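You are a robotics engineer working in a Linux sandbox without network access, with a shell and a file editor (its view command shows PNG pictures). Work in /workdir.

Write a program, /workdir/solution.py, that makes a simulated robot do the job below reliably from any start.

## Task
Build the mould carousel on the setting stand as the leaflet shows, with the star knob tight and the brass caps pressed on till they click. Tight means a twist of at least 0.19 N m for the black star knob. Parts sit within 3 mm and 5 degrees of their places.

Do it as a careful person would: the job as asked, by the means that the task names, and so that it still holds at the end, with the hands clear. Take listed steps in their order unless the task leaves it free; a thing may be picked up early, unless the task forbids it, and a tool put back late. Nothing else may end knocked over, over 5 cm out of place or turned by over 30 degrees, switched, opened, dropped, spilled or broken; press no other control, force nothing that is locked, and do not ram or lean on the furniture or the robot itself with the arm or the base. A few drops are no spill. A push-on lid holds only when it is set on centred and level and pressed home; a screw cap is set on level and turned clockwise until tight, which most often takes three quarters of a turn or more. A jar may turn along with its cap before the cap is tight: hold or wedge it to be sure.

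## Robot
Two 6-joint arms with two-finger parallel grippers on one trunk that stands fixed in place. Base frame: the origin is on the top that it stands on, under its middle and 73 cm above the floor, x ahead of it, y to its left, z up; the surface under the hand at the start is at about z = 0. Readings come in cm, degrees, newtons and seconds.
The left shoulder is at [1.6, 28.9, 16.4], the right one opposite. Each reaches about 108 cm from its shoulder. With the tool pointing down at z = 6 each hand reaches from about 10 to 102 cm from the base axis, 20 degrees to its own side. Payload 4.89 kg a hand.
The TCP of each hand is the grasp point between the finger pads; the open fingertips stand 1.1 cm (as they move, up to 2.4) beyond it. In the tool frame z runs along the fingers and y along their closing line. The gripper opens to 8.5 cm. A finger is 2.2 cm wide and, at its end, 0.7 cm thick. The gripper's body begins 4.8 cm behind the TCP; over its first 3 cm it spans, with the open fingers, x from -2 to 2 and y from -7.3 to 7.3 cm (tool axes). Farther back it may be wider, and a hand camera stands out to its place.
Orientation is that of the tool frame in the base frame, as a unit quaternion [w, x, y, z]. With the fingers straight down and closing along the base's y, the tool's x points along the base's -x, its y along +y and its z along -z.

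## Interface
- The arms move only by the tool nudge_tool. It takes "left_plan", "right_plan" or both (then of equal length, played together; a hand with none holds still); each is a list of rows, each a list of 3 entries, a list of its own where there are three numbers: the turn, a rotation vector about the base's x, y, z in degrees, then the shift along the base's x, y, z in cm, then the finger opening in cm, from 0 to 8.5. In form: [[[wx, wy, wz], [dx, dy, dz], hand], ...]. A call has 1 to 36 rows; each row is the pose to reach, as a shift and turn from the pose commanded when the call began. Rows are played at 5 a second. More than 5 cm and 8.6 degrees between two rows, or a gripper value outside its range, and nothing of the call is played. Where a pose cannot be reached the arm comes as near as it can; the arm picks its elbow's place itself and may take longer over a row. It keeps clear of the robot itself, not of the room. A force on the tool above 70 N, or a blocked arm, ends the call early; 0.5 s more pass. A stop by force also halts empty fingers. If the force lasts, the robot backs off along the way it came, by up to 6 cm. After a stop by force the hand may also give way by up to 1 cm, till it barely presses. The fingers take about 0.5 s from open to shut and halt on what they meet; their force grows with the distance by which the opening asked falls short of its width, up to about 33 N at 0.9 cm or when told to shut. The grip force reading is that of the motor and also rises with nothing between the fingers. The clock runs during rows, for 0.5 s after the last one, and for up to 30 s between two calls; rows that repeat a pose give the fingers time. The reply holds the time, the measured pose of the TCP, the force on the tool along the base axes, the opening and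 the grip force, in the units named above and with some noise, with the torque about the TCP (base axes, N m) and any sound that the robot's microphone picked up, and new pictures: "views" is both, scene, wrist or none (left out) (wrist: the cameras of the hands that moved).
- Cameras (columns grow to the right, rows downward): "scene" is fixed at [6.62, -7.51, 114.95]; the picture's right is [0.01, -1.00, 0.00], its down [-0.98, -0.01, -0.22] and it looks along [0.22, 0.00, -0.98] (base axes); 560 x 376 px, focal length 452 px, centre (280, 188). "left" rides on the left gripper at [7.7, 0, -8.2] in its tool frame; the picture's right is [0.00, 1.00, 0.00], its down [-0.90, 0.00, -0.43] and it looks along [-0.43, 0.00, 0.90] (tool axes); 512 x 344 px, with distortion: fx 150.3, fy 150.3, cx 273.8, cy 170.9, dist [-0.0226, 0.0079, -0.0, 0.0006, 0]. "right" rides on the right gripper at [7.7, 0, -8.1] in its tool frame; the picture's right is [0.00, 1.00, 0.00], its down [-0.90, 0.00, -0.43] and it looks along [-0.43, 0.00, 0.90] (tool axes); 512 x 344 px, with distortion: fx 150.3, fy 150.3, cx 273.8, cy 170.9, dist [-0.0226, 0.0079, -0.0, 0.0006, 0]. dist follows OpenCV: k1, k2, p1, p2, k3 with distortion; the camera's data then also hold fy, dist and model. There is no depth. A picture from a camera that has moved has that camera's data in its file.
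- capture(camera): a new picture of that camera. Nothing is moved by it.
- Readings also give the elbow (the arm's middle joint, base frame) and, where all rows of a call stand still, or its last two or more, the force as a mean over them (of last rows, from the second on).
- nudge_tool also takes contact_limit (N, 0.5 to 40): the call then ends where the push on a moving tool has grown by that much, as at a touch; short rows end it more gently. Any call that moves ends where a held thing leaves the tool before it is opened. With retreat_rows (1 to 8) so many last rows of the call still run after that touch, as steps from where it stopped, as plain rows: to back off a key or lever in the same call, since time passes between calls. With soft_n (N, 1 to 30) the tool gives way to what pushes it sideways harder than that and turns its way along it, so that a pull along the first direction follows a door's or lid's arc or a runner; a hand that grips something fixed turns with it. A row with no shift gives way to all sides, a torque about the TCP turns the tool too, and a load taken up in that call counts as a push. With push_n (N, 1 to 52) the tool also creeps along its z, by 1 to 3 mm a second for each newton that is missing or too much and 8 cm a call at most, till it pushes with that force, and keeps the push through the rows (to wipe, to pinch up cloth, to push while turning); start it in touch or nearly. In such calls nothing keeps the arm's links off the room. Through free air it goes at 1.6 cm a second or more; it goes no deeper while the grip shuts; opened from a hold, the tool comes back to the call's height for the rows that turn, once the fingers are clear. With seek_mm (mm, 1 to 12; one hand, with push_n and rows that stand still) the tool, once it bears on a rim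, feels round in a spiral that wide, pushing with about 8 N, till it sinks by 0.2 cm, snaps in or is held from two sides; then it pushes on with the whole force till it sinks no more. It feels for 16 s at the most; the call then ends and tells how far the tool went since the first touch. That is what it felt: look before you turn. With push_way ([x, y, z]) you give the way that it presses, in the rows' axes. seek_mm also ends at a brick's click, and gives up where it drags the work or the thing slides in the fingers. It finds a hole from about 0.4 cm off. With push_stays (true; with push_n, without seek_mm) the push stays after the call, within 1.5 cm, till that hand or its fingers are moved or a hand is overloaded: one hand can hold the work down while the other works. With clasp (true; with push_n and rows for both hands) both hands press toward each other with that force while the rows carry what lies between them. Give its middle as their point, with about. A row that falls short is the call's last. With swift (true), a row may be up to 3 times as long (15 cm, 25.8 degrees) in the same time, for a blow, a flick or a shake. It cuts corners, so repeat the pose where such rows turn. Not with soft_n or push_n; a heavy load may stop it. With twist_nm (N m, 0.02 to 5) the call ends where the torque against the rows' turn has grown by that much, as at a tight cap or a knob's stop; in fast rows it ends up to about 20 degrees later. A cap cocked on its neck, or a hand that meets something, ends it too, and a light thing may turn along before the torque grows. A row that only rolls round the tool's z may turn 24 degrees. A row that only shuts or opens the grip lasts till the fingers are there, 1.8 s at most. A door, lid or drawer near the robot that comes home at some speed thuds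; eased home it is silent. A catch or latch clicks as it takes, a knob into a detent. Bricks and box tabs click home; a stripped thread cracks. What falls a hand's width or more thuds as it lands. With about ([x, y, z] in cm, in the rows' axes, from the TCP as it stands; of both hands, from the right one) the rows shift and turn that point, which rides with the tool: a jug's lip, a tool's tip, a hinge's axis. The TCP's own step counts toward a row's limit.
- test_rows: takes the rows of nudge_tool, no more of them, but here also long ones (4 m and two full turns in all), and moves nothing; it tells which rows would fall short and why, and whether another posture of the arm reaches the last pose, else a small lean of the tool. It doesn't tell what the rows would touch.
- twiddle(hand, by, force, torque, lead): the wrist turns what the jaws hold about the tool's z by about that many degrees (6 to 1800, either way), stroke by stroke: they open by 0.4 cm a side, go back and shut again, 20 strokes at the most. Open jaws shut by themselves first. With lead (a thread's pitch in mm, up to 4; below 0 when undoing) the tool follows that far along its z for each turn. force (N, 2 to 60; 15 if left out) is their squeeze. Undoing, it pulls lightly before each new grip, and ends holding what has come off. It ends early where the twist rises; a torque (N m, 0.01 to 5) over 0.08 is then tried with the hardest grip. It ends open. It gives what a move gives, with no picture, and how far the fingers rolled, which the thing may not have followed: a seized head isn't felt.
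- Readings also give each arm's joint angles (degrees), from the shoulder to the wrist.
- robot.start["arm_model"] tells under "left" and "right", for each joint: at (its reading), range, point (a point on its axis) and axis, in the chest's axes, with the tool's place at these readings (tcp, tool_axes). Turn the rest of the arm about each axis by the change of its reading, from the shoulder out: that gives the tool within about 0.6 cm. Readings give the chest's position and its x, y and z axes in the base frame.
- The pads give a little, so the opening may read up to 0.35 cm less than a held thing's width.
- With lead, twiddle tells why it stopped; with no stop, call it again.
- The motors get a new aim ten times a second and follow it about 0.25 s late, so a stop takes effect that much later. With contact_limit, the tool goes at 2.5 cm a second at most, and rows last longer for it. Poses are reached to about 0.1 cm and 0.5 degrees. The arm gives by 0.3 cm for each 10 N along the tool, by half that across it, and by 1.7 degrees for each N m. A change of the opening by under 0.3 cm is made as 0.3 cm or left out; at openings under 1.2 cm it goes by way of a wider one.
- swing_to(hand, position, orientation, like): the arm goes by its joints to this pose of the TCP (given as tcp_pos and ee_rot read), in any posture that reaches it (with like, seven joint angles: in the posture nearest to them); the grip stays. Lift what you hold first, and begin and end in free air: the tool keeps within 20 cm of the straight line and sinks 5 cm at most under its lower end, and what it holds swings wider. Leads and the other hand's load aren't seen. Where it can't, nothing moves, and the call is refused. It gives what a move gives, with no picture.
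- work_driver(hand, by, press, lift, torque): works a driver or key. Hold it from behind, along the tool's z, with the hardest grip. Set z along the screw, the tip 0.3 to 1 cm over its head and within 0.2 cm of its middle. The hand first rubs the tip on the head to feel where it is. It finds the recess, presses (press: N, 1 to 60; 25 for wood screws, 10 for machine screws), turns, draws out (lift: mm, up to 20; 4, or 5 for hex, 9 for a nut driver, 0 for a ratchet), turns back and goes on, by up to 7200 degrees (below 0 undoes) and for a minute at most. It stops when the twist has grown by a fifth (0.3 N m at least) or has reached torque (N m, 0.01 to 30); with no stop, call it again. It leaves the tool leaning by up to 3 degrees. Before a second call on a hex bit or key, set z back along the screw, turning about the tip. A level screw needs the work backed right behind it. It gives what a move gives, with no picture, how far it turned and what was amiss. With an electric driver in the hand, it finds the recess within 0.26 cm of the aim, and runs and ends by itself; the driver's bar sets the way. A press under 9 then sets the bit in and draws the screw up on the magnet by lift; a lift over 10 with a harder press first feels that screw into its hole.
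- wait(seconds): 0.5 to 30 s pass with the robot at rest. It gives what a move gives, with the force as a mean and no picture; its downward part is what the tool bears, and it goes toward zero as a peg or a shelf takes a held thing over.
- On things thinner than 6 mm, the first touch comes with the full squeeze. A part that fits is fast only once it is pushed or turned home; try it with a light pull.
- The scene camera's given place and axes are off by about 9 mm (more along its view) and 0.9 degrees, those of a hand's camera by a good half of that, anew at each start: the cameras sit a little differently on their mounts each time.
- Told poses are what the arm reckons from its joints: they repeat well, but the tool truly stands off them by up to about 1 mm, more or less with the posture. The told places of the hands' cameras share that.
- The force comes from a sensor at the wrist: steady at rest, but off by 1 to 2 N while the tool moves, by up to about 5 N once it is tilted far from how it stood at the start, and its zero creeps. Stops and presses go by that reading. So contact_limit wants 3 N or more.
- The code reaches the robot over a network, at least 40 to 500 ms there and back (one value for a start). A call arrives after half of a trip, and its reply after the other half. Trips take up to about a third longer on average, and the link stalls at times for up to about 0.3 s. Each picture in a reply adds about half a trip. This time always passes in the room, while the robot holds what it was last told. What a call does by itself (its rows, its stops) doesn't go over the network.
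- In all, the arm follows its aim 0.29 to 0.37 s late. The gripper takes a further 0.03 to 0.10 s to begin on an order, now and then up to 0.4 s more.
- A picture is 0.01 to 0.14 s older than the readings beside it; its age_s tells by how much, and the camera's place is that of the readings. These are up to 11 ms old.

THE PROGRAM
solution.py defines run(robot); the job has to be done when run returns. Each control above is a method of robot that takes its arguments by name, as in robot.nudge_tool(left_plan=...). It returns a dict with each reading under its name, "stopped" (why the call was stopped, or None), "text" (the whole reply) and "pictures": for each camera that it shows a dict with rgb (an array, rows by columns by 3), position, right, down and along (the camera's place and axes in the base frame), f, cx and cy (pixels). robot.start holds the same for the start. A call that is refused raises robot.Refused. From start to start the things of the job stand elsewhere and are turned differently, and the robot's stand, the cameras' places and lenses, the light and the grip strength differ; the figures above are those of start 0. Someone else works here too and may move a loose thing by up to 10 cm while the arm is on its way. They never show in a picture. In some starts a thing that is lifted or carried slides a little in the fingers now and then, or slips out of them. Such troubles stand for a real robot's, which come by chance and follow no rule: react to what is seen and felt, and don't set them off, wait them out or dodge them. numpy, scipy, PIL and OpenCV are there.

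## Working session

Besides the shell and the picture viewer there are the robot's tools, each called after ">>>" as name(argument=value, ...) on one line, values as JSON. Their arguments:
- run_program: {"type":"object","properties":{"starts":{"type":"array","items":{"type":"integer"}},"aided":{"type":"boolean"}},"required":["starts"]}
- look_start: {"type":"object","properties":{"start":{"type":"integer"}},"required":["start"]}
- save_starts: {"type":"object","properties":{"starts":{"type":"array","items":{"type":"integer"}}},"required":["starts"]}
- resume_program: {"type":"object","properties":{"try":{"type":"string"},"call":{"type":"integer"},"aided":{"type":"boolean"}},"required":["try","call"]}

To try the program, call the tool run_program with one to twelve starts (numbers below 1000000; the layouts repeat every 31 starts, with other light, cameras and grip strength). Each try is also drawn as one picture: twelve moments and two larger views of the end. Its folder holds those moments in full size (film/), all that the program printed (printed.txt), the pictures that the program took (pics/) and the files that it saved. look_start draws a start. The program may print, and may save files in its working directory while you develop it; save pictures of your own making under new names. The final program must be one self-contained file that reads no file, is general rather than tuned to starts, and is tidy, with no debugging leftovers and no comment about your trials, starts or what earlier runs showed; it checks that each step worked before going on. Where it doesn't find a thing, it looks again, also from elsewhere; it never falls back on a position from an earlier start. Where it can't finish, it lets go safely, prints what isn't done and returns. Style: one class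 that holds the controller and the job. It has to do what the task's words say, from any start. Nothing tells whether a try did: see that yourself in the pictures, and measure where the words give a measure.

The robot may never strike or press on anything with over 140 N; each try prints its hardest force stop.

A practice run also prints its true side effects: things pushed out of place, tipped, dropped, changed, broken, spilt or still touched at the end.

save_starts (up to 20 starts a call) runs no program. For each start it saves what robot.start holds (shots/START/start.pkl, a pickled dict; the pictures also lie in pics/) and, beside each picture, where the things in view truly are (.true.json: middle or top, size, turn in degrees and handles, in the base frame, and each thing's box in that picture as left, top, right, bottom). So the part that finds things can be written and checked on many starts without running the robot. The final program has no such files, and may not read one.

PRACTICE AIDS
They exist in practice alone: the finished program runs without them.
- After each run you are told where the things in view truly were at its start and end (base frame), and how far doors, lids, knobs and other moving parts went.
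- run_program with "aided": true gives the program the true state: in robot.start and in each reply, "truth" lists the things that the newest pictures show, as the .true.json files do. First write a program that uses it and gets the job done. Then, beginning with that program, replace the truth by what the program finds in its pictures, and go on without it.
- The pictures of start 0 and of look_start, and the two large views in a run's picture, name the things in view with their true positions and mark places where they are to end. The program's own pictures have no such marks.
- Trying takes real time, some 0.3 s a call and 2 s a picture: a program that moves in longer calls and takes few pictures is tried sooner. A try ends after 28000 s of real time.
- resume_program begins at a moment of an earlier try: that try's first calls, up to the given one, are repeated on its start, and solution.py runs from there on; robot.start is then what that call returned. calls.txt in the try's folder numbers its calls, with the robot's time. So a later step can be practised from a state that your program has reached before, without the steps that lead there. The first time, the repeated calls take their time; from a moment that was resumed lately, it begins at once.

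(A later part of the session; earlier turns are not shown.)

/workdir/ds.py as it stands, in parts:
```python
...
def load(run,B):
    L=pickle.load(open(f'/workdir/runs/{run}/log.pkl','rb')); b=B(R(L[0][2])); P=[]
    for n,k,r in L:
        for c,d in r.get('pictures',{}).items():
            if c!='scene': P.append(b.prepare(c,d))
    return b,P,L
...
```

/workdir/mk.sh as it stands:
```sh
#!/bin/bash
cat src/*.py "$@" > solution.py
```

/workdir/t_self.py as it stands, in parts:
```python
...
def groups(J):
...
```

```bash
cd /workdir && cat src/i_fit.py dev1.py dev_tail.py
```

```text
    # ------------------------------------------------------------------ fitting

    def seat(self, hand, kind, pin):
        """Where a part's foot belongs, as this arm reckons places."""
        place = self.spindle[hand] + PARTS[kind].seat * UP
        return place if pin is None else place + PIN_CIRCLE * self.heading(self.plate().yaw + FIFTHS[pin])

    def plate(self):
        return next(thing for thing in self.fitted if thing.kind == "plate")

    def best_seating(self, hand, kind, pin, offset, own_axes):
        """Cost, TCP and tool axes of the best way to hold a part as low on its seat as the palm allows."""
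        yaws = self.stand.index + 36 + FIFTHS if kind == "plate" else np.arange(0, 360, 7.5)
        axes = self.turn(yaws[:, None] * UP) @ own_axes.T
        tcp = self.seat(hand, kind, pin) - axes @ offset
        if pin is None:
            tcp[:, 2] = np.maximum(tcp[:, 2], STUD_TOP + 0.4 - PALM)
        above = self.entry(kind) + HOVER - PARTS[kind].seat
        under = [thing for thing in self.fitted if kind == "cap" and thing.kind == "cup" and thing.pin == pin]
        cost = self.rate(hand, tcp, axes, PARTS[kind].width + 1.2, np.linspace(0.4, above, 4), under)
        return cost.min(), tcp[cost.argmin()], axes[cost.argmin()]

    @staticmethod
    def entry(kind):
        """The height of the tip that a part is slid over."""
        return PARTS["plate"].seat + PIN_HEIGHT if COUNTS[kind] > 1 else STUD_TOP

    def fetch(self, kind, pin):
        """Takes a part from straight above, by a hand that can fit it; moves or rights it first if need be."""
        upright = self.tool(0.0)
        fitters = {hand: self.best_seating(hand, kind, pin, self.grip_point(kind, upright), upright.T)[0]
                   for hand in HANDS}
        if np.isinf(min(fitters.values())):
            raise Setback(f"neither hand has room to fit the {kind}")
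        for _ in range(5):
            self.settle_doubts()
            ways = []
            for thing in self.loose:
                for hand in HANDS if thing.kind == kind and thing.votes > 0 and not thing.doubtful else ():
                    extra = 0.5 * self.parked(hand)
                    direct = np.inf if thing.tilt else self.best_grip(hand, thing, False).cost + fitters[hand]
                    ways.append((direct + extra, hand, thing, False))
                    if direct > 7:
                        ways.append((self.best_grip(hand, thing, True).cost + 8 + extra, hand, thing, True))
            if not ways:
                raise Setback(f"no loose {kind} is to be seen")
            cost, hand, thing, leaning = min(ways, key=lambda way: way[0])
            if np.isinf(cost):
                for picture in self.circle(self.looker(thing.place), thing.place, STUD_TOP + 6):
                    self.carve(picture)
                    self.notice(picture)
                raise Setback(f"no room to take the {kind}")
            self.take(hand, thing, leaning)
            if not leaning:
                return
            self.set_aside(min(fitters, key=fitters.get))
        raise Setback(f"the {kind} could not be taken from above")

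    def carry(self, pin):
        """Carries the held part over its seat, with the hand turned as suits the seat."""
        hand, kind = self.held.hand, self.held.thing.kind
        cost, _, axes = self.best_seating(hand, kind, pin, self.held.offset, self.held.axes)
        if np.isinf(cost):
            raise Setback(f"no room to fit the {kind}")
        self.held.seating, self.clicked = axes, False
        self.hover(pin)

    def hover(self, pin):
        hand, kind, axes = self.held.hand, self.held.thing.kind, self.held.seating
        over = self.seat(hand, kind, pin) * [1, 1, 0] + (self.entry(kind) + HOVER) * UP
        self.travel(hand, over - axes @ self.held.offset, axes)
        self.twist_zero = self.slide(hand, (0, 0, 0), rest=2)[hand + "_torque"][2]

    def fasten(self, pin):
        """Makes the held part fast on its seat, if it is of such a kind, and lets go of it."""
        hand, kind = self.held.hand, self.held.thing.kind
        if kind == "knob":
            self.screw_knob()
        if kind == "cap":
            self.press_cap()
        thing = self.let_go(self.entry(kind) + HOVER - self.foot()[2])
        thing.place, thing.pin = self.seat(hand, kind, pin), pin
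        self.fitted.append(thing)
        self.note("seen", kind, self.take_picture(hand).camera)

    def aim(self, pin):
        """Looks how far the held part has slid down in the fingers, and where its seat is: the plate has play."""
        hand, kind = self.held.hand, self.held.thing.kind
        if not self.gripping(hand, kind):
            raise Setback(f"the {kind} has left the fingers")
        picture, part, axes = self.take_picture(hand), PARTS[kind], self.pose(hand)[1]
        aside = self.held.aside * axes[:, 1]
        place = self.foot() + aside
        found = self.fit([picture], kind, place - 0.5 * UP, axes @ self.held.axes, [[0, 0, 0.8, 0, 0, 0]])[0]
        self.note("slip", kind, (place - found)[2], self.held.offset.copy(), self.held.aside)
        if (place - found)[2] > 0.12:
            self.held.offset += axes.T @ (found - place)
        if pin is None:
            return self.seat(hand, kind, pin)
        rim = found + (part.foot + 0.15) * self.heading(np.arange(0, 360, 20.0))
        picture.clear &= ~self.covered(picture, np.vstack([rim, rim + part.height * UP]))
        place, yaw = self.fit_resting([picture], "carousel", self.seat(hand, "plate", None), self.plate().yaw, 0.25, 4.5)
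        self.note("aim", place - self.spindle[hand], (yaw - self.plate().yaw + 180) % 360 - 180)
        return np.append((place + PIN_CIRCLE * self.heading(yaw + FIFTHS[pin]) - aside)[:2], part.seat)

    def slide_on(self, pin):
        """Lowers the held part over its pin or the spindle as far as it goes, feeling for the way if need be."""
        hand, kind, axes = self.held.hand, self.held.thing.kind, self.held.seating
        for width in (4, 7):
            seat = self.aim(pin)
            lowest = max(seat[2], self.entry(kind) + 0.4 - PALM - self.held.offset[2])
            home = {"knob": STUD_TOP + 0.15, "cap": seat[2] + 0.4}.get(kind, lowest + 0.2)
            self.go(hand, seat * [1, 1, 0] + (self.entry(kind) + 0.8) * UP - axes @ self.held.offset, axes, 0.04)
            self.lower(hand, self.foot()[2] - max(lowest - 0.1, home - 0.35))
            self.note("down", self.foot() - seat)
            for _ in range(2):
                if self.foot()[2] > home or kind == "knob":
                    self.push(hand, 9, seek_mm=width)
                    self.note("seek", self.foot() - seat)
                if kind == "plate" and home < self.foot()[2] < INDEX_TOP + 0.3:
                    self.feel_for_index(home)
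                if not self.gripping(hand, kind):
                    raise Setback(f"the {kind} has left the fingers")
                if self.foot()[2] < home:
                    return
                if self.foot()[2] > self.entry(kind) - 0.3:
                    break
            self.slide(hand, (self.entry(kind) + HOVER - self.foot()[2]) * UP, step=1.0, contact_limit=20)
        raise Setback(f"the {kind} does not slide on")

    def feel_for_index(self, home):
        """Turns the plate to and fro on the red pin till one of its holes drops over it."""
        for turn in (4, -8, 13, -18):
            rows = [(share * turn * UP, (0, 0, 0)) for share in np.linspace(0, 1, 2 * abs(turn) + 1)[1:]]
            self.play(self.held.hand, rows, push_n=5, twist_nm=0.15)
            self.note("index", self.foot())
            if self.foot()[2] < INDEX_TOP - 0.7:
                self.push(self.held.hand, 7)
            if self.foot()[2] < home:
                return

    def free_roll(self, hand, way):
        """How far the wrist can roll this way (1 is anticlockwise), in whole sixths of a turn."""
        tcp, axes = self.pose(hand)
        rolled = self.turn(way * np.arange(15, 241, 15.0)[:, None] * UP) @ axes
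        joints = self.joints_for(hand, np.tile(tcp, (len(rolled), 1)), rolled)
        free = (self.clearance(hand, joints, PARTS["knob"].width + 1.4) > 0) & (np.abs(joints[:, 5]) < 2.6)
        return 60 * (np.logical_and.accumulate(free).sum() // 4)

    def screw_knob(self):
        """Runs the knob down its thread stroke by stroke, then tightens it in small steps."""
        hand, width = self.held.hand, PARTS["knob"].width
        start, turned = self.foot()[2], 0
        while True:
            if turned > 360 * 12:
                raise Setback("the knob does not come tight")
            stroke = self.free_roll(hand, -1)
            if stroke:
                rows = [(-angle * UP, (0, 0, 0)) for angle in np.arange(7.5, stroke + 1, 7.5)]
                before = self.pose(hand)[1]
                if self.play(hand, rows, push_n=5, twist_nm=0.11)["stopped"]:
                    if self.tighten_knob():
                        self.note("tight", turned, start, self.foot())
                        return
                    stroke = -self.turn_between(before, self.pose(hand)[1])[2] % 360
                turned += stroke
                self.note("stroke", turned, self.foot(), self.readings[hand + "_torque"][2])
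            if not self.gripping(hand, "knob"):
                raise Setback("the knob has left the fingers")
            foot = max(min(start, STUD_TOP) - THREAD_PITCH * turned / 360, PARTS["knob"].seat)
            self.set_fingers(hand, width + 1.4)
            back = self.free_roll(hand, 1)
            axes = self.tool(self.yaw_of(self.pose(hand)[1]) + back)
            if back:
                self.play(hand, [(angle * UP, (0, 0, 0)) for angle in np.arange(20, back + 1, 20.0)])
            self.held.offset = self.grip_point("knob", axes)
            self.go(hand, self.spindle[hand] + foot * UP - axes @ self.held.offset, axes, 0.05)
            self.set_fingers(hand, width - 1.3)

    def tighten_knob(self):
        """Turns on in small steps while the knob resists; tells whether the twist was reached."""
        hand = self.held.hand
        for _ in range(10):
            twist = self.slide(hand, (0, 0, 0), rest=3)[hand + "_torque"][2] - self.twist_zero
            self.note("twist", twist)
            if twist > KNOB_TWIST:
                return True
            self.slide(hand, (0, 0, 0), -3 * UP)
        return False

    def press_cap(self):
        """Presses the held cap till it clicks, or till it withstands a light pull."""
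        for force in (24, 34):
            self.push(self.held.hand, force)
            self.note("press", self.foot(), self.clicked)
            if self.clicked:
                return
        if not self.holds_fast():
            raise Setback("the cap does not click")

    def holds_fast(self):
        """Tries the held part with a light pull, which takes it off its seat if it is loose."""
        hand, rise = self.held.hand, self.entry(self.held.thing.kind) + HOVER - self.foot()[2]
        self.slide(hand, 0.1 * UP, rest=2)
        return rise > 1 and bool(self.slide(hand, rise * UP, step=0.2, contact_limit=6)["stopped"])

    def clear_stand(self):
        """Moves away the parts that the plate would overhang."""
        for _ in range(12):
            self.settle_doubts()
            near = [thing for thing in self.loose if thing.kind != "plate" and thing.votes > 0 and not thing.doubtful
                    and np.linalg.norm(thing.place - self.stand.place) < CLEAR_RADIUS]
            ways = [(self.best_grip(hand, thing, True).cost + 1.5 * self.parked(hand), hand, thing)
                    for thing in near for hand in HANDS]
            if not ways:
                return
            _, hand, thing = min(ways, key=lambda way: way[0])
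            self.take(hand, thing, True)
            self.set_aside(min(HANDS, key=lambda one: np.linalg.norm(self.stand.place - SHOULDER * MIRROR[one])
                               - 10 * (one == hand)))

    # ------------------------------------------------------------------ the job

    def find_on_seat(self, pin):
        """Tells whether the part that left the fingers has slid onto its seat, and if so takes hold of it again."""
        hand, kind, axes = self.held.hand, self.held.thing.kind, self.held.seating
        part, seat = PARTS[kind], self.seat(hand, kind, pin)
        self.held.offset = self.grip_point(kind, axes)
        self.hover(pin)
        if kind == "collar":
            picture = self.take_picture(hand)
            face = self.project(picture, self.face(SimpleNamespace(kind=kind, place=seat, yaw=0.0, tilt=0)))
            return self.sample(self.coloured(picture, kind), face).mean() > 0.7
        if not self.lower(hand, self.foot()[2] - seat[2] - {"knob": 0.6}.get(kind, 0.1)):
            self.set_fingers(hand, part.width - 1.3)
            if self.gripping(hand, kind):
                return True
            self.set_fingers(hand, part.width + 1.2)
        self.slide(hand, (self.entry(kind) + HOVER - self.foot()[2]) * UP, step=2.0)
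        return False

    def recover(self, kind, pin):
        """After a setback: puts down what is held or looks for what is lost; tells whether it is on its seat."""
        if self.held is not None:
            hand, kind, self.last_seen = self.held.hand, self.held.thing.kind, self.foot()
            near_seat = self.held.seating is not None and np.linalg.norm(
                (self.foot() - self.seat(hand, kind, pin))[:2]) < 6
            if self.gripping(hand, kind):
                if near_seat and self.holds_fast():
                    return True
                self.set_aside(hand)
                return False
            self.set_fingers(hand, PARTS[kind].width + 1.2)
            if near_seat and self.find_on_seat(pin):
                return True
            self.held = None
        if self.missing(kind) > 0:
            self.search(kind, self.stand.place if self.last_seen is None else self.last_seen)
        return False

    def step(self, kind, pin):
        """Fits one part, trying anew after each setback."""
        setback = None
        for _ in range(7):
            try:
                if not (setback and self.recover(kind, pin)):
                    if kind == "plate":
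                        self.clear_stand()
                    self.fetch(kind, pin)
                    self.carry(pin)
                    self.slide_on(pin)
                self.fasten(pin)
                return
            except Setback as error:
                self.note("SETBACK", str(error))
                setback = error
        raise setback

    def note(self, *a):
        self.robot.log.append(('note', a, {}))

STEPS = [(k, None) for k in ("collar", "plate", "sleeve", "washer", "knob")] + [(k, p) for k in ("ring", "cup", "cap") for p in range(5)]
def run(robot):
    import pickle, traceback
    robot = _Log(robot); b = CarouselBuilder(robot); first = 0
    def keep(i):
        pickle.dump({k: v for k, v in vars(b).items() if k not in ('robot', 'readings')}, open(f'state{i}.pkl', 'wb'))
        robot.log.append(('step', (i, STEPS[min(i, 19)], sum(n not in ('note', 'step', 'start') for n, _, _ in robot.log)), {}))
    try:
        if RESUME: vars(b).update(pickle.load(open(f'/workdir/runs/{RESUME[0]}/state{RESUME[1]}.pkl', 'rb'))); first = RESUME[1]
        else: b.survey()
        for i in range(first, LAST):
            keep(i); b.step(*STEPS[i])
        keep(LAST)
    except Exception: print(traceback.format_exc()[-600:])
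    finally: robot.save()
RESUME = None
LAST = 20

class _Log:
    def __init__(s, robot):
        s._r = robot; s.start = robot.start; s.Refused = robot.Refused; s.log = [('start', {}, robot.start)]
    def __getattr__(s, n):
        f = getattr(s._r, n)
        def call(**k):
            r = f(**k); s.log.append((n, k, r)); return r
        return call
    def save(s):
        import pickle; pickle.dump(s.log, open('log.pkl', 'wb'))
```

```bash
cd /workdir && cat t_self.py dev4.py dv.py why.py lg.py sm.py pv.py ed.py
```

```text
from dv import *
import re,collections
B=S.CarouselBuilder
P=pickle.load(open('runs/017_start0/probe.pkl','rb'))
ok=[];bad=[];other=collections.Counter()
for W,t in P:
    if t.startswith('every'): ok+=list(W[-8:]); continue
    m=re.search(r'\(row (\d+): ([^;]*); short by ([\d.]+) cm and ([\d.]+)',t)
    if not m: other[t[:80]]+=1; continue
    i=int(m[1])-1
    if 'meet' not in m[2] or i<9:
        other[re.sub(r'[-\d.]+ (?!at)','N ',m[2])[:60]]+=1
        if other.total()<8: print(i,m[2],np.degrees(W[i]).round())
        continue
    bad.append(W[i]); ok+=list(W[max(i-4,8):i-1])
print(other); ok=np.array(ok); bad=np.array(bad); print(len(ok),len(bad))
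def groups(J):
    tcp,axes,arm=B.arm_shape('right',J); sh=B.hand_spheres(8.5)
    g=np.dstack([tcp[:,None]+np.einsum('nij,kj->nki',axes,sh[:,:3]),np.broadcast_to(sh[:,3],(len(J),len(sh)))])
    F=np.hstack([arm,g,np.broadcast_to(S.MAST,(len(J),11,4))]); out={}
    tips=[47+k for k in list(range(9))+list(range(18,27))]; kn=[47+k for k in list(range(9,18))+list(range(27,36))]
    for A,n0 in((range(21,32),'fore'),(range(34,38),'w1'),(range(38,42),'w2'),(range(42,47),'head'),(tips,'tips'),(kn,'knuck'),((83,84),'body'),((85,86),'cam')):
        for C,n1 in(((0,),'foot'),(range(1,4),'base'),(range(4,7),'shoulder'),(range(7,18),'upper'),(range(21,32),'fore'),(range(87,98),'mast')):
            if (n0=='fore' and n1=='upper') or (n1=='fore' and n0 in('fore','w1','w2','head')): continue
            A=list(A);C=list(C)
            out[n0+'-'+n1]=(np.linalg.norm(F[:,A,None,:3]-F[:,None,C,:3],axis=-1)-F[:,A,None,3]-F[:,None,C,3]).min((1,2))
    return out
if __name__=='__main__':
    Go,Gb=groups(ok),groups(bad); K=list(Go); Mb=np.array([Gb[k] for k in K]); lo=np.array([np.percentile(Go[k],.5) for k in K])
    who=(Mb-lo[:,None]).argmin(0)
    for i,k in enumerate(K):
        if (who==i).any(): print(f'{k:15s} ok min {lo[i]:.1f}  n {(who==i).sum():3d} bad pct',np.percentile(Mb[i,who==i],[10,50,90,100]))

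    def note(self, *a):
        pass
def run(robot):
    import pickle
    b = CarouselBuilder(robot); rng = np.random.default_rng(1); out = []
    b.back_wall, b.side_wall = 200, -200
    hand = 'right'
    b.follow('left', np.array([b.joints('left'), PARKED]))
    start = b.joints(hand); p0, A0 = b.pose(hand)
    def own(J):
        tcp, axes, arm = b.arm_shape(hand, J); sh = b.hand_spheres(8.5)
        g = np.dstack([tcp[:, None] + np.einsum('nij,kj->nki', axes, sh[:, :3]), np.broadcast_to(sh[:, 3], (len(J), len(sh)))])
        F = np.hstack([arm[:, 38:], g]); O = np.hstack([arm[:, :18], np.broadcast_to(MAST, (len(J), len(MAST), 4))])
        ap = lambda a, c: (np.linalg.norm(a[:, :, None, :3] - c[:, None, :, :3], axis=-1) - a[:, :, None, 3] - c[:, None, :, 3]).min((1, 2))
        return np.minimum(np.minimum(ap(F, O), ap(g, arm[:, 21:32])), ap(arm[:, 18:38], O[:, 18:]))
    n = 0
    while n < 700:
        r = rng.uniform(9, 34); a = rng.uniform(-130, 130)
        tcp = SHOULDER * [1, 1, 0] + r * b.heading(a) + rng.uniform(2, 14) * UP
        if n % 5 == 0: tcp = rng.uniform(6, 16) * b.heading(rng.uniform(-90, 90)) + rng.uniform(2, 14) * UP
        axes = b.tool(rng.uniform(0, 360), rng.choice([0, 0, rng.uniform(-45, 70)]))
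        J = b.joints_for(hand, tcp, axes)
        if not np.isfinite(J).all() or not -1.5 < own(J)[0] < 1.5: continue
        mid = b.joints_for(hand, tcp + 14 * b.heading(a if n % 5 else np.degrees(np.arctan2(tcp[1], tcp[0]))) + 3 * UP, axes)
        if not np.isfinite(mid).all() or abs(mid[0, 5] - J[0, 5]) > 2: continue
        W = np.vstack([np.linspace(start, mid[0], 9)[1:], np.linspace(mid[0], J[0], 29)[1:]])
        if own(W[:9]).min() < 5.5: continue
        T, A, _ = b.arm_shape(hand, W)
        rows = [[b.turn_between(A0, x).tolist(), (t - p0).tolist(), 8.5] for t, x in zip(T, A)]
        try: res = robot.test_rows(right_plan=rows)['text']
        except robot.Refused as e: res = 'REFUSED ' + str(e)
        out.append((W, res)); n += 1
    pickle.dump(out, open('probe.pkl', 'wb'))
# helpers: builder with state from a run, pictures by call number
from ds import *
import solution as S
from types import SimpleNamespace as NS
np.set_printoptions(precision=2,suppress=True,linewidth=200)
def calls(run): return [x for x in pickle.load(open(f'runs/{run}/log.pkl','rb')) if x[0] not in('note','step')]
def builder(run,i):
    L=calls(run); b=S.CarouselBuilder(R(L[0][2])); vars(b).update(pickle.load(open(f'runs/{run}/state{i}.pkl','rb')))
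    for t in b.loose+b.fitted+[b.stand]: vars(t).setdefault('tilt',0); vars(t).setdefault('doubtful',False)
    vars(b).setdefault('bumps',[])
    return b,L
def pic(b,L,i):
    j=i
    while L[j][0]=='capture': j-=1
    b.readings=L[j][2]; (c,d),=L[i][2]['pictures'].items(); return b.prepare(c,d)
def crop(b,p,point,s,size=260,gamma=.7,pts=()):
    c=b.project(p,np.array(point,float)); M=np.array([[2*s/size,0,c[0]-s],[0,2*s/size,c[1]-s]])
    im=cv2.warpAffine((255*(p.rgb/255.)**gamma).astype(np.uint8),M,(size,size),flags=cv2.INTER_CUBIC|cv2.WARP_INVERSE_MAP)
    for u in pts: cv2.circle(im,tuple(((u-c+s)*size/2/s).astype(int).tolist()),1,(255,0,255))
    return im
from dv import *
def parts(self,hand,joints,opening,ignore):
    tcp, axes, arm = self.arm_shape(hand, joints)
    def placed(spheres, origin, frame):
        centres = origin[:, None] + np.einsum("nij,kj->nki", frame, spheres[:, :3])
        return np.dstack([centres, np.broadcast_to(spheres[:, 3], centres.shape[:2])])
    def apart(a, b):
        between = np.linalg.norm(a[:, :, None, :3] - b[:, None, :, :3], axis=-1)
        return (between - a[:, :, None, 3] - b[:, None, :, 3]).min((1, 2))
    shape = self.hand_spheres(opening); gripper=placed(shape,tcp,axes)
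    ot,oa,oarm=self.arm_shape(self.other(hand), S.PARKED)
    nb=np.hstack([oarm, placed(self.hand_spheres(8.5), ot, oa), S.MAST[None]])
    moving, front = np.hstack([arm[:, 4:], gripper]), np.hstack([arm[:, 28:], gripper])
    bulky=np.hstack([arm[:,21:],gripper[:,shape[:,3]>1]])
    w=(self.room_distance(moving[..., :3]) - moving[..., 3]); t=(self.things_distance(front[..., :3], ignore) - front[..., 3])
    return np.array([w.min(1),w.argmin(1)+4,t.min(1),t.argmin(1)+28,(bulky[..., 2] - bulky[..., 3]).min(1),(bulky[..., 2] - bulky[..., 3]).argmin(1)+21,apart(moving, nb),apart(front[:, 10:], arm[:, :18]),apart(gripper, arm[:, 21:32])]).T
import pickle,sys,numpy as np,re
np.set_printoptions(precision=2,suppress=True,linewidth=200)
L=pickle.load(open(f'runs/{sys.argv[1]}/log.pkl','rb')); mode=sys.argv[2] if len(sys.argv)>2 else 'n'
lo,hi=(map(int,sys.argv[3].split(':')) if len(sys.argv)>3 else (0,9999)); c=0
for n,k,r in L:
    if n not in('note','step','start'): c+=1
    if not lo<=c<=hi: continue
    if n in('note','step'): print(' ',n[0],*[round(float(x),2) if isinstance(x,(float,np.floating)) else x for x in k])
    elif n not in('start','capture'):
        h='left' if 'left_plan' in k or k.get('hand')=='left' else 'right'
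        opt={a:v for a,v in k.items() if not a.endswith('plan') and a not in('views','hand')}
        txt=' '.join(l for l in r['text'].split('\n') if not re.match(r'(hardest|left_|right_|time|chest|(left|right) joints allow)',l))
        if mode=='a' or (mode=='o' and (opt or r['stopped'])) or (r['stopped'] and not opt):
            print(c,f"{r['time']:.0f}s",h[0],n[:4],len(k.get(h+'_plan',[])),opt,np.array(r[h+'_tcp_pos']),np.array(r[h+'_ft_force']).round(1),np.array(r[h+'_torque']),r[h+'_gripper_width'],re.sub(r"stopped in row|\(\w+ hand\)|; the commanded.*|by as much as was asked|the \w+ tool went since the first|, or is held from two sides","",txt)[:200])
# compact summary of runs: sm.py RUN...
import pickle,sys,glob,numpy as np
for run in sorted(sum((glob.glob(f'runs/{a}*') for a in sys.argv[1:]),[])):
    try: L=pickle.load(open(run+'/log.pkl','rb'))
    except Exception as e: print(run,e); continue
    c=0; out=[]; last=None; seeks=0; slips=[]; pressed=False
    for n,k,r in L:
        if n=='step': last=k
        elif n=='note':
            if k[0]=='SETBACK': out.append(f'  #{c} step{last[0] if last else -1}: {k[1][:150]}')
            if k[0]=='seek': seeks+=1
            if k[0]=='slip' and k[2]>.25: slips.append(f'{k[1]}#{c}:{k[2]:.1f}')
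        elif n!='start':
            c+=1
            if 'leant' in r.get('text',''): out.append(f"  #{c} LEANT"); pressed=True
            if r.get('heard') and r['heard']!='snap': out.append(f"  #{c} heard {r['heard']}")
    print(run[5:],'step',last and last[0],'calls',c,'seeks',seeks,'slips',*slips); print(*out,sep='\n') if out else 0
    p=open(run+'/printed.txt').read().strip()
    if p: print('   PRINT',p[-200:].replace('\n',' / '))
# pv.py RUN cols k call call ... : pictures by call number (or 'last N')
from ds import *
import sys
L=[x for x in pickle.load(open(f'runs/{sys.argv[1]}/log.pkl','rb')) if x[0] not in('note','step')]
C=[i for i,x in enumerate(L) if x[0]=='capture']
a=sys.argv[4:]
idx=C[-int(a[1]):] if a[0]=='last' else [i for i in C if int(a[1])<=i<=int(a[2])] if a[0]=='range' else list(map(int,a))
ims=[]
for i in idx:
    im=next(iter(L[i][2]['pictures'].values()))['rgb'][:290].copy(); cv2.putText(im,str(i),(5,18),0,.6,(255,255,0)); ims.append(im)
sheet(ims,int(sys.argv[2]),k=float(sys.argv[3]))
def sub(f,a,b,n=1):
    f='/workdir/src/'+f+'.py' if '/' not in f and '.' not in f else f
    s=open(f).read(); assert s.count(a)>=1,(f,a); assert n==0 or s.count(a)==n,(f,a,s.count(a)); open(f,'w').write(s.replace(a,b))
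def swap(f,name,new):
    """replace method `name` (with decorators) by new text"""
    import re
    f='/workdir/src/'+f+'.py'; s=open(f).read()
    m=re.search(r'(    @\w+\n)*    def '+name+r'\(.*?(?=\n\n    (?:@|def |# ---)|\Z)',s,re.S); assert m,name
    end='\n' if m.end()==len(s) else ''
    s=s[:m.start()]+new.strip('\n')+end+s[m.end():] if new else s[:m.start()].rstrip('\n')+end+s[m.end():]
    open(f,'w').write(s)
```

```bash
cd /workdir && python3 - <<'E'
s=open('t_self.py').read()
s=s.replace("(np.linalg.norm(F[:,A,None,:3]-F[:,None,C,:3],axis=-1)-F[:,A,None,3]-F[:,None,C,3]).min((1,2))","(np.linalg.norm(F[:,A][:,:,None,:3]-F[:,C][:,None,:,:3],axis=-1)-F[:,A][:,:,None,3]-F[:,C][:,None,:,3]).min((1,2))")
open('t_self.py','w').write(s)
E
./mk.sh dev1.py dev_tail.py; python3 t_self.py; python3 - <<'E'
import pickle,collections,re
P=pickle.load(open('/workdir/runs/017_start0/probe.pkl','rb'))
c=collections.Counter(re.sub(r'[-\d.]+','N',t)[:260] for W,t in P)
for k,v in c.most_common(8): print(v,k)
E
```

```text
5 joint 6 at its end (1 is at the shoulder) [-76. -12. 122.  94.  95. 123.]
7 the arm would meet the other arm [ 76.  34.  83. 116.  90. -78.]
6 joint 6 at its end (1 is at the shoulder) [-122.  -18.  135.  117.   90.   70.]
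7 joint 6 at its end (1 is at the shoulder) [  51.   -1.  119.  113.   85. -135.]
6 joint 6 at its end (1 is at the shoulder) [-74. -21. 134. 113.  90. 124.]
7 joint 6 at its end (1 is at the shoulder) [-131.  -21.  136.  115.   90.   56.]
7 joint 6 at its end (1 is at the shoulder) [-115.  -15.  143.  128.   90.   73.]
Counter({'joint 6 at its end (N is at the shoulder)': 93, 'the arm would meet the other arm': 24})
2771 378
fore-foot       ok min 17.1  n   5 bad pct [16.14 16.56 16.83 16.88]
fore-base       ok min 3.5  n   7 bad pct [2.51 2.64 2.86 2.93]
fore-mast       ok min 3.0  n   7 bad pct [0.51 2.08 2.29 2.36]
w2-foot         ok min 19.6  n   3 bad pct [16.48 18.03 18.46 18.56]
w2-base         ok min 8.5  n   1 bad pct [8.74 8.74 8.74 8.74]
w2-shoulder     ok min 5.0  n   4 bad pct [3.94 4.19 4.57 4.64]
head-foot       ok min 12.7  n   1 bad pct [11.3 11.3 11.3 11.3]
head-base       ok min 9.0  n   2 bad pct [6.27 6.77 7.27 7.4 ]
head-shoulder   ok min 5.0  n   5 bad pct [2.83 3.81 4.2  4.21]
head-upper      ok min 6.0  n   9 bad pct [4.36 4.92 5.31 5.43]
tips-foot       ok min 3.5  n   2 bad pct [2.36 2.41 2.47 2.48]
tips-base       ok min 4.3  n   8 bad pct [2.53 3.12 3.61 3.89]
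tips-shoulder   ok min 2.4  n   5 bad pct [0.71 1.17 1.77 1.85]
tips-upper      ok min 4.1  n  18 bad pct [3.02 3.19 3.36 3.52]
knuck-foot      ok min 5.0  n   2 bad pct [3.01 3.04 3.08 3.09]
knuck-base      ok min 3.7  n   3 bad pct [1.69 1.71 1.81 1.84]
knuck-shoulder  ok min 1.9  n   7 bad pct [0.5  1.03 1.2  1.26]
knuck-upper     ok min 3.7  n 175 bad pct [2.8  3.13 3.42 3.69]
knuck-fore      ok min 9.5  n   4 bad pct [12.69 12.89 13.15 13.19]
body-foot       ok min 9.6  n   3 bad pct [6.57 6.88 7.25 7.35]
body-base       ok min 8.0  n   1 bad pct [7.49 7.49 7.49 7.49]
body-shoulder   ok min 4.6  n   4 bad pct [3.18 3.44 3.73 3.83]
body-upper      ok min 5.4  n  24 bad pct [4.15 4.41 5.05 5.14]
body-fore       ok min 8.5  n   2 bad pct [10.2  11.48 12.76 13.08]
cam-foot        ok min 8.3  n   7 bad pct [7.16 7.45 7.6  7.62]
cam-base        ok min 2.7  n   1 bad pct [1.44 1.44 1.44 1.44]
cam-shoulder    ok min 0.2  n  24 bad pct [-0.51 -0.26  0.09  0.17]
cam-upper       ok min 1.6  n  44 bad pct [0.55 0.93 1.44 1.77]
205 every row is in reach
70 right hand would fall short: row N, N (row N: the arm would meet the robot's body; short by N cm and N degrees; no clear posture reaches the last pose from here; it does with the tool turned by [N, N, N] degrees about the base axes)
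59 right hand would fall short: row N, N, N (row N: the arm would meet the robot's body; short by N cm and N degrees; no clear posture reaches the last pose from here; it does with the tool turned by [N, N, N] degrees about the base axes)
53 right hand would fall short: row N, N, N, N (row N: the arm would meet the robot's body; short by N cm and N degrees; no clear posture reaches the last pose from here; it does with the tool turned by [N, N, N] degrees about the base axes)
48 right hand would fall short: row N, N, N, N, N (row N: the arm would meet the robot's body; short by N cm and N degrees; no clear posture reaches the last pose from here; it does with the tool turned by [N, N, N] degrees about the base axes)
39 right hand would fall short: row N (row N: the arm would meet the robot's body; short by N cm and N degrees; no clear posture reaches the last pose from here; it does with the tool turned by [N, N, N] degrees about the base axes)
28 right hand would fall short: row N, N, N, N, N, N (row N: the arm would meet the robot's body; short by N cm and N degrees; no clear posture reaches the last pose from here; it does with the tool turned by [N, N, N] degrees about the base axes)
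26 right hand would fall short: row N, N, N, N, N, N, N, N (row N: the arm would meet the robot's body; short by N cm and N degrees; no clear posture reaches the last pose from here; it does with the tool turned by [N, N, N] degrees about the base axes)
```

```bash
cd /workdir && cat > t_self2.py <<'E'
from t_self import *
from scipy.optimize import minimize
Go,Gb=groups(ok),groups(bad)
K=list(Go); A=sorted({k.split('-')[0] for k in K}); C=sorted({k.split('-')[1] for k in K})
Mo=np.array([Go[k] for k in K]); Mb=np.array([Gb[k] for k in K])
ia=np.array([A.index(k.split('-')[0]) for k in K]); ic=np.array([C.index(k.split('-')[1]) for k in K])
def val(x,M): return (M-(x[ia]+x[len(A)+ic])[:,None]).min(0)
def soft(x,M,T=.15):
    V=(M-(x[ia]+x[len(A)+ic])[:,None]); m=V.min(0); return m-T*np.log(np.exp(-(V-m)/T).sum(0))
def loss(x): return np.logaddexp(0,-soft(x,Mo)*3).sum()+3*np.logaddexp(0,soft(x,Mb)*3).sum()+.05*((x[:len(A)]-3)**2).sum()+.05*(x[len(A):]**2).sum()
x=minimize(loss,np.r_[np.full(len(A),3.),np.zeros(len(C))],method='BFGS').x
print(dict(zip(A+C,x.round(1))))
vo,vb=val(x,Mo),val(x,Mb)
print('ok pct',np.percentile(vo,[0,1,5,10,25]),'bad pct',np.percentile(vb,[50,75,90,95,99,100]))
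V=(Mb-(x[ia]+x[len(A)+ic])[:,None])
for i in np.argsort(-vb)[:14]: print(K[V[:,i].argmin()],vb[i].round(2),np.degrees(bad[i]).round())
print(collections.Counter(K[j] for j in V.argmin(0)))
E
python3 t_self2.py | tail -19
```

```text
Counter({'joint 6 at its end (N is at the shoulder)': 93, 'the arm would meet the other arm': 24})
2771 378
{'body': np.float64(4.1), 'cam': np.float64(0.5), 'fore': np.float64(4.5), 'head': np.float64(3.0), 'knuck': np.float64(2.6), 'tips': np.float64(2.6), 'w1': np.float64(2.8), 'w2': np.float64(2.4), 'base': np.float64(0.0), 'foot': np.float64(0.5), 'mast': np.float64(-6.5), 'shoulder': np.float64(-2.4), 'upper': np.float64(1.2)}
ok pct [-1.82 -0.27  0.17  0.36  0.85] bad pct [-0.62 -0.41 -0.21 -0.01  4.43  4.43]
body-fore 4.43 [ 68.  20. 103. 123.  90.  62.]
body-fore 4.43 [ 67.  18. 102. 120.  90. 101.]
body-fore 4.43 [ 66.  27.  98. 125.  90.  37.]
body-fore 4.43 [ 67.  18.  99. 117.  90.  45.]
body-fore 4.43 [ 68.  21. 100. 121.  90.  65.]
body-fore 1.23 [ 71.  27.  86.  93. 111. 136.]
cam-upper 0.38 [-21. -41. 158. 117.  90. -24.]
cam-upper 0.34 [-62. -37. 158. 121.  90.  16.]
tips-foot 0.19 [-77.   3. 141.  83. 102.  -6.]
cam-upper 0.14 [-20. -41. 156. 115.  90. -17.]
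cam-upper 0.13 [-18. -44. 158. 114.  90. -29.]
cam-upper 0.07 [-75. -44. 156. 112.  90. -24.]
cam-upper 0.05 [ 24. -38. 157. 119.  90.  13.]
fore-base 0.04 [-98. -40. 159. 119.  90.  27.]
Counter({'knuck-upper': 213, 'cam-upper': 72, 'body-upper': 33, 'fore-base': 19, 'tips-upper': 17, 'tips-foot': 13, 'body-fore': 9, 'knuck-base': 2})
```

```bash
cd /workdir && python3 sm.py 016_start5 016_start11 016_start8 && python3 lg.py 016_start5 a 245:275 | cut -c1-220; python3 lg.py 016_start11 a 343:362 | cut -c1-220
```

```text
016_start11 step 9 calls 391 seeks 4 slips knob#167:0.4
  #124 step3: stopped in row 7 (right hand): the held thing left the tool; the commanded pose is now the measured one
  #152 step4: the knob is not where it was seen
  #154 step4: the knob is not where it was seen
  #182 step4: the knob does not slide on
  #353 step9: the fingers did not close on the ring
  #360 step9: the fingers did not close on the ring
  #366 step9: the fingers did not close on the ring
  #372 step9: the fingers did not close on the ring
  #378 step9: the fingers did not close on the ring
  #385 step9: the fingers did not close on the ring
  #391 step9: the fingers did not close on the ring
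   PRINT ng) /     ~~~~~~~~~^^^^^^^^^^^^^^^^^^^^^^ /   File "solution.py", line 1165, in take /     raise Setback(f"the fingers did not close on the {kind}") / <run_path>.Setback: the fingers did not close on the ring
016_start5 step 5 calls 293 seeks 1 slips
  #159 step4: stopped in row 4 (left hand): the held thing left the tool; the commanded pose is now the measured one
  #257 step5: the fingers did not close on the ring
  #263 step5: the fingers did not close on the ring
  #269 step5: the fingers did not close on the ring
  #275 step5: the fingers did not close on the ring
  #281 step5: the fingers did not close on the ring
  #287 step5: the fingers did not close on the ring
  #293 step5: the fingers did not close on the ring
   PRINT ng) /     ~~~~~~~~~^^^^^^^^^^^^^^^^^^^^^^ /   File "solution.py", line 1165, in take /     raise Setback(f"the fingers did not close on the {kind}") / <run_path>.Setback: the fingers did not close on the ring
016_start8 step 14 calls 465 seeks 5 slips
  #240 step5: the fingers did not close on the ring
  #242 step5: the ring is not where it was seen
  #459 step14: the right arm fell short on its way
  #460 step14: the right arm fell short on its way
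  #461 step14: the right arm fell short on its way
  #462 step14: the right arm fell short on its way
  #463 step14: the right arm fell short on its way
  #464 step14: the right arm fell short on its way
  #465 step14: the right arm fell short on its way
   PRINT   ~~~~~~~~~~~^^^^^^^^^^^^^^^^^^^^^^^^^^^^^^ /   File "solution.py", line 421, in follow /     raise Setback(f"the {hand} arm fell short on its way") / <run_path>.Setback: the right arm fell short on its way
245 624s r nudg 4 {} [35.7  -5.95 15.95] [-0.3 -0.2  0.2] [ 0.01 -0.05  0.25] 4.29 
  n twist 0.26
246 625s r nudg 2 {} [35.7  -5.95 15.95] [-0.1  0.2  0.2] [-0.06 -0.01  0.32] 4.29 
247 627s r nudg 4 {} [35.7  -5.95 15.95] [-0.1 -0.1  0.2] [-0.02 -0.01  0.31] 4.29 
  n twist 0.32
  n tight 1560 13.14 [35.7  -5.96 12.53]
248 628s r nudg 2 {} [35.7  -5.95 15.94] [-0.2  0.2  0.2] [-0.04  0.   -0.01] 5.48 
249 630s r nudg 3 {} [35.74 -5.94 19.05] [-0.6 -0.2 -0.6] [-0.01 -0.07 -0.02] 5.48 
  n seen knob right
  s 5 ('ring', 0) 250
251 634s r nudg 9 {} [ 17.05 -19.7    6.52] [-0.6 -0.2  0. ] [ 0.02 -0.07 -0.01] 6.8 
253 636s r nudg 2 {} [ 17.08 -19.82   6.43] [-0.4  0.3  0.1] [-0.04 -0.04  0.01] 6.8 
254 640s r nudg 20 {'contact_limit': 5} [ 17.06 -19.91   2.94] [-0.3 -0.2  0.3] [ 0.02 -0.02  0.  ] 6.8 right hand out of reach, approached as far as the arm can: row 16 (row 16: the arm would meet the robot's body; shor
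255 642s r nudg 2 {} [ 17.11 -19.85   3.19] [-1.1 -0.5  8.5] [0.1  0.04 0.01] 3.92 
256 644s r nudg 2 {} [ 17.12 -19.85   3.2 ] [-0.1  0.   0.2] [-0.03  0.    0.  ] 6.8 
257 645s r nudg 3 {} [ 17.02 -19.95   7.21] [-0.2  0.3 -0.7] [-0.04 -0.01 -0.02] 6.8 
  n SETBACK the fingers did not close on the ring
258 647s r nudg 2 {} [ 17.12 -19.83   6.47] [-0.2  0.1 -0.3] [-0.03 -0.03  0.  ] 6.8 
260 652s r nudg 20 {'contact_limit': 5} [ 17.12 -19.84   2.81] [-0.5 -0.5  0.2] [ 0.06 -0.04  0.02] 6.8 right hand out of reach, approached as far as the arm can: row 16 (row 16: the arm would meet the robot's body; shor
261 653s r nudg 2 {} [ 17.22 -19.76   3.18] [-2.3 -1.1 12. ] [ 0.09  0.01 -0.05] 3.92 
262 655s r nudg 2 {} [ 17.22 -19.76   3.19] [-0.7  0.1 -0.1] [-0.01 -0.08  0.01] 6.8 
263 656s r nudg 3 {} [ 17.11 -19.88   7.01] [-0.2  0.3 -0.4] [-0.05 -0.02 -0.02] 6.8 
  n SETBACK the fingers did not close on the ring
264 659s r nudg 2 {} [ 17.14 -19.84   6.49] [-0.5 -0.4  0.2] [ 0.04 -0.03  0.01] 6.8 
266 663s r nudg 20 {'contact_limit': 5} [ 17.12 -19.85   2.89] [-0.1  0.3  0.2] [-0.06  0.   -0.01] 6.8 right hand out of reach, approached as far as the arm can: row 16 (row 16: the arm would meet the robot's body; shor
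267 665s r nudg 2 {} [ 17.2  -19.8    3.19] [-1.4 -0.3  8.8] [ 0.04  0.   -0.01] 3.92 
268 667s r nudg 2 {} [ 17.21 -19.79   3.2 ] [-0.4 -0.1 -0.3] [ 0.   -0.05 -0.02] 6.8 
269 668s r nudg 3 {} [ 17.14 -19.85   7.13] [-0.3  0.   0.1] [ 0.   -0.03 -0.02] 6.8 
  n SETBACK the fingers did not close on the ring
270 670s r nudg 2 {} [ 17.12 -19.86   6.5 ] [-0.4 -0.1 -0.1] [ 0.   -0.04  0.01] 6.8 
272 675s r nudg 20 {'contact_limit': 5} [ 17.13 -19.85   2.98] [-0.6  0.4 -0.2] [-0.06 -0.07  0.01] 6.8 right hand out of reach, approached as far as the arm can: row 15 (row 15: the arm would meet the robot's body; shor
273 676s r nudg 2 {} [ 17.16 -19.83   3.19] [-1.3 -0.1  6.6] [-0.03 -0.04 -0.02] 3.89 
274 678s r nudg 2 {} [ 17.16 -19.83   3.2 ] [-0.5  0.4 -0.4] [-0.06 -0.05  0.  ] 6.8 
275 680s r nudg 3 {} [ 17.13 -19.87   7.2 ] [-0.1  0.  -0.3] [-0.01 -0.01 -0.02] 6.8 
  n SETBACK the fingers did not close on the ring
343 774s r nudg 21 {} [ 29.81 -34.36   6.65] [ 0.5 -1.9  1.1] [ 0.12 -0.11 -0.08] 5.08 
344 778s r nudg 20 {'contact_limit': 5} [ 29.81 -34.33   2.35] [-0.7 -1.8  3. ] [ 0.14 -0.2  -0.14] 5.08 
345 780s r nudg 2 {} [ 29.81 -34.33   2.35] [ 0.  -2.1  1.7] [ 0.16 -0.17 -0.13] 6.49 
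346 781s r nudg 3 {} [ 29.82 -34.33   6.54] [-0.1 -2.3  1. ] [ 0.18 -0.1  -0.15] 6.49 
347 783s r nudg 7 {} [ 28.99 -34.04   6.51] [-0.7  0.4 -0.7] [-0.05 -0.1   0.  ] 6.89 
349 784s r nudg 2 {} [ 29.07 -33.98   6.48] [-0.5 -0.1 -0.1] [ 0.04 -0.08  0.  ] 6.89 
350 788s r nudg 20 {'contact_limit': 5} [ 29.01 -33.93   3.31] [-0.4  0.3  0.2] [-0.04 -0.06  0.  ] 6.89 right hand out of reach, approached as far as the arm can: row 14 (row 14: the arm would meet the robot's body; sho
351 789s r nudg 2 {} [ 29.01 -33.93   3.31] [-0.7  0.1  0.3] [-0.01 -0.11  0.  ] 3.96 
352 790s r nudg 2 {} [ 29.01 -33.93   3.31] [-0.3 -0.2  0.2] [ 0.04 -0.06  0.  ] 6.89 
353 792s r nudg 3 {} [ 28.96 -33.91   7.54] [-0.3  0.3 -0.5] [-0.02 -0.05 -0.01] 6.89 
  n SETBACK the fingers did not close on the ring
354 793s r nudg 2 {} [ 29.1  -33.97   6.48] [-0.8  0.   0.2] [ 0.01 -0.13  0.01] 6.84 
356 794s r nudg 2 {} [ 29.02 -34.07   6.46] [-0.4  0.  -0.2] [ 0.01 -0.08  0.01] 6.84 
357 798s r nudg 20 {'contact_limit': 5} [ 29.02 -34.05   3.56] [-0.4 -0.5  0.3] [ 0.07 -0.06  0.01] 6.84 right hand out of reach, approached as far as the arm can: row 13 (row 13: the arm would meet the robot's body; sho
358 799s r nudg 2 {} [ 29.02 -34.05   3.56] [-0.3 -0.4  0.3] [ 0.06 -0.05  0.01] 3.96 
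359 800s r nudg 2 {} [ 29.02 -34.05   3.56] [-0.4 -0.2  0.5] [ 0.03 -0.07  0.  ] 6.84 
360 802s r nudg 3 {} [ 28.98 -34.03   7.79] [-0.6 -0.4 -1.1] [ 0.07 -0.08 -0.02] 6.84 
  n SETBACK the fingers did not close on the ring
361 803s r nudg 2 {} [ 29.03 -34.01   6.51] [-0.8  0.3  0.8] [-0.04 -0.14  0.  ] 6.84 
```

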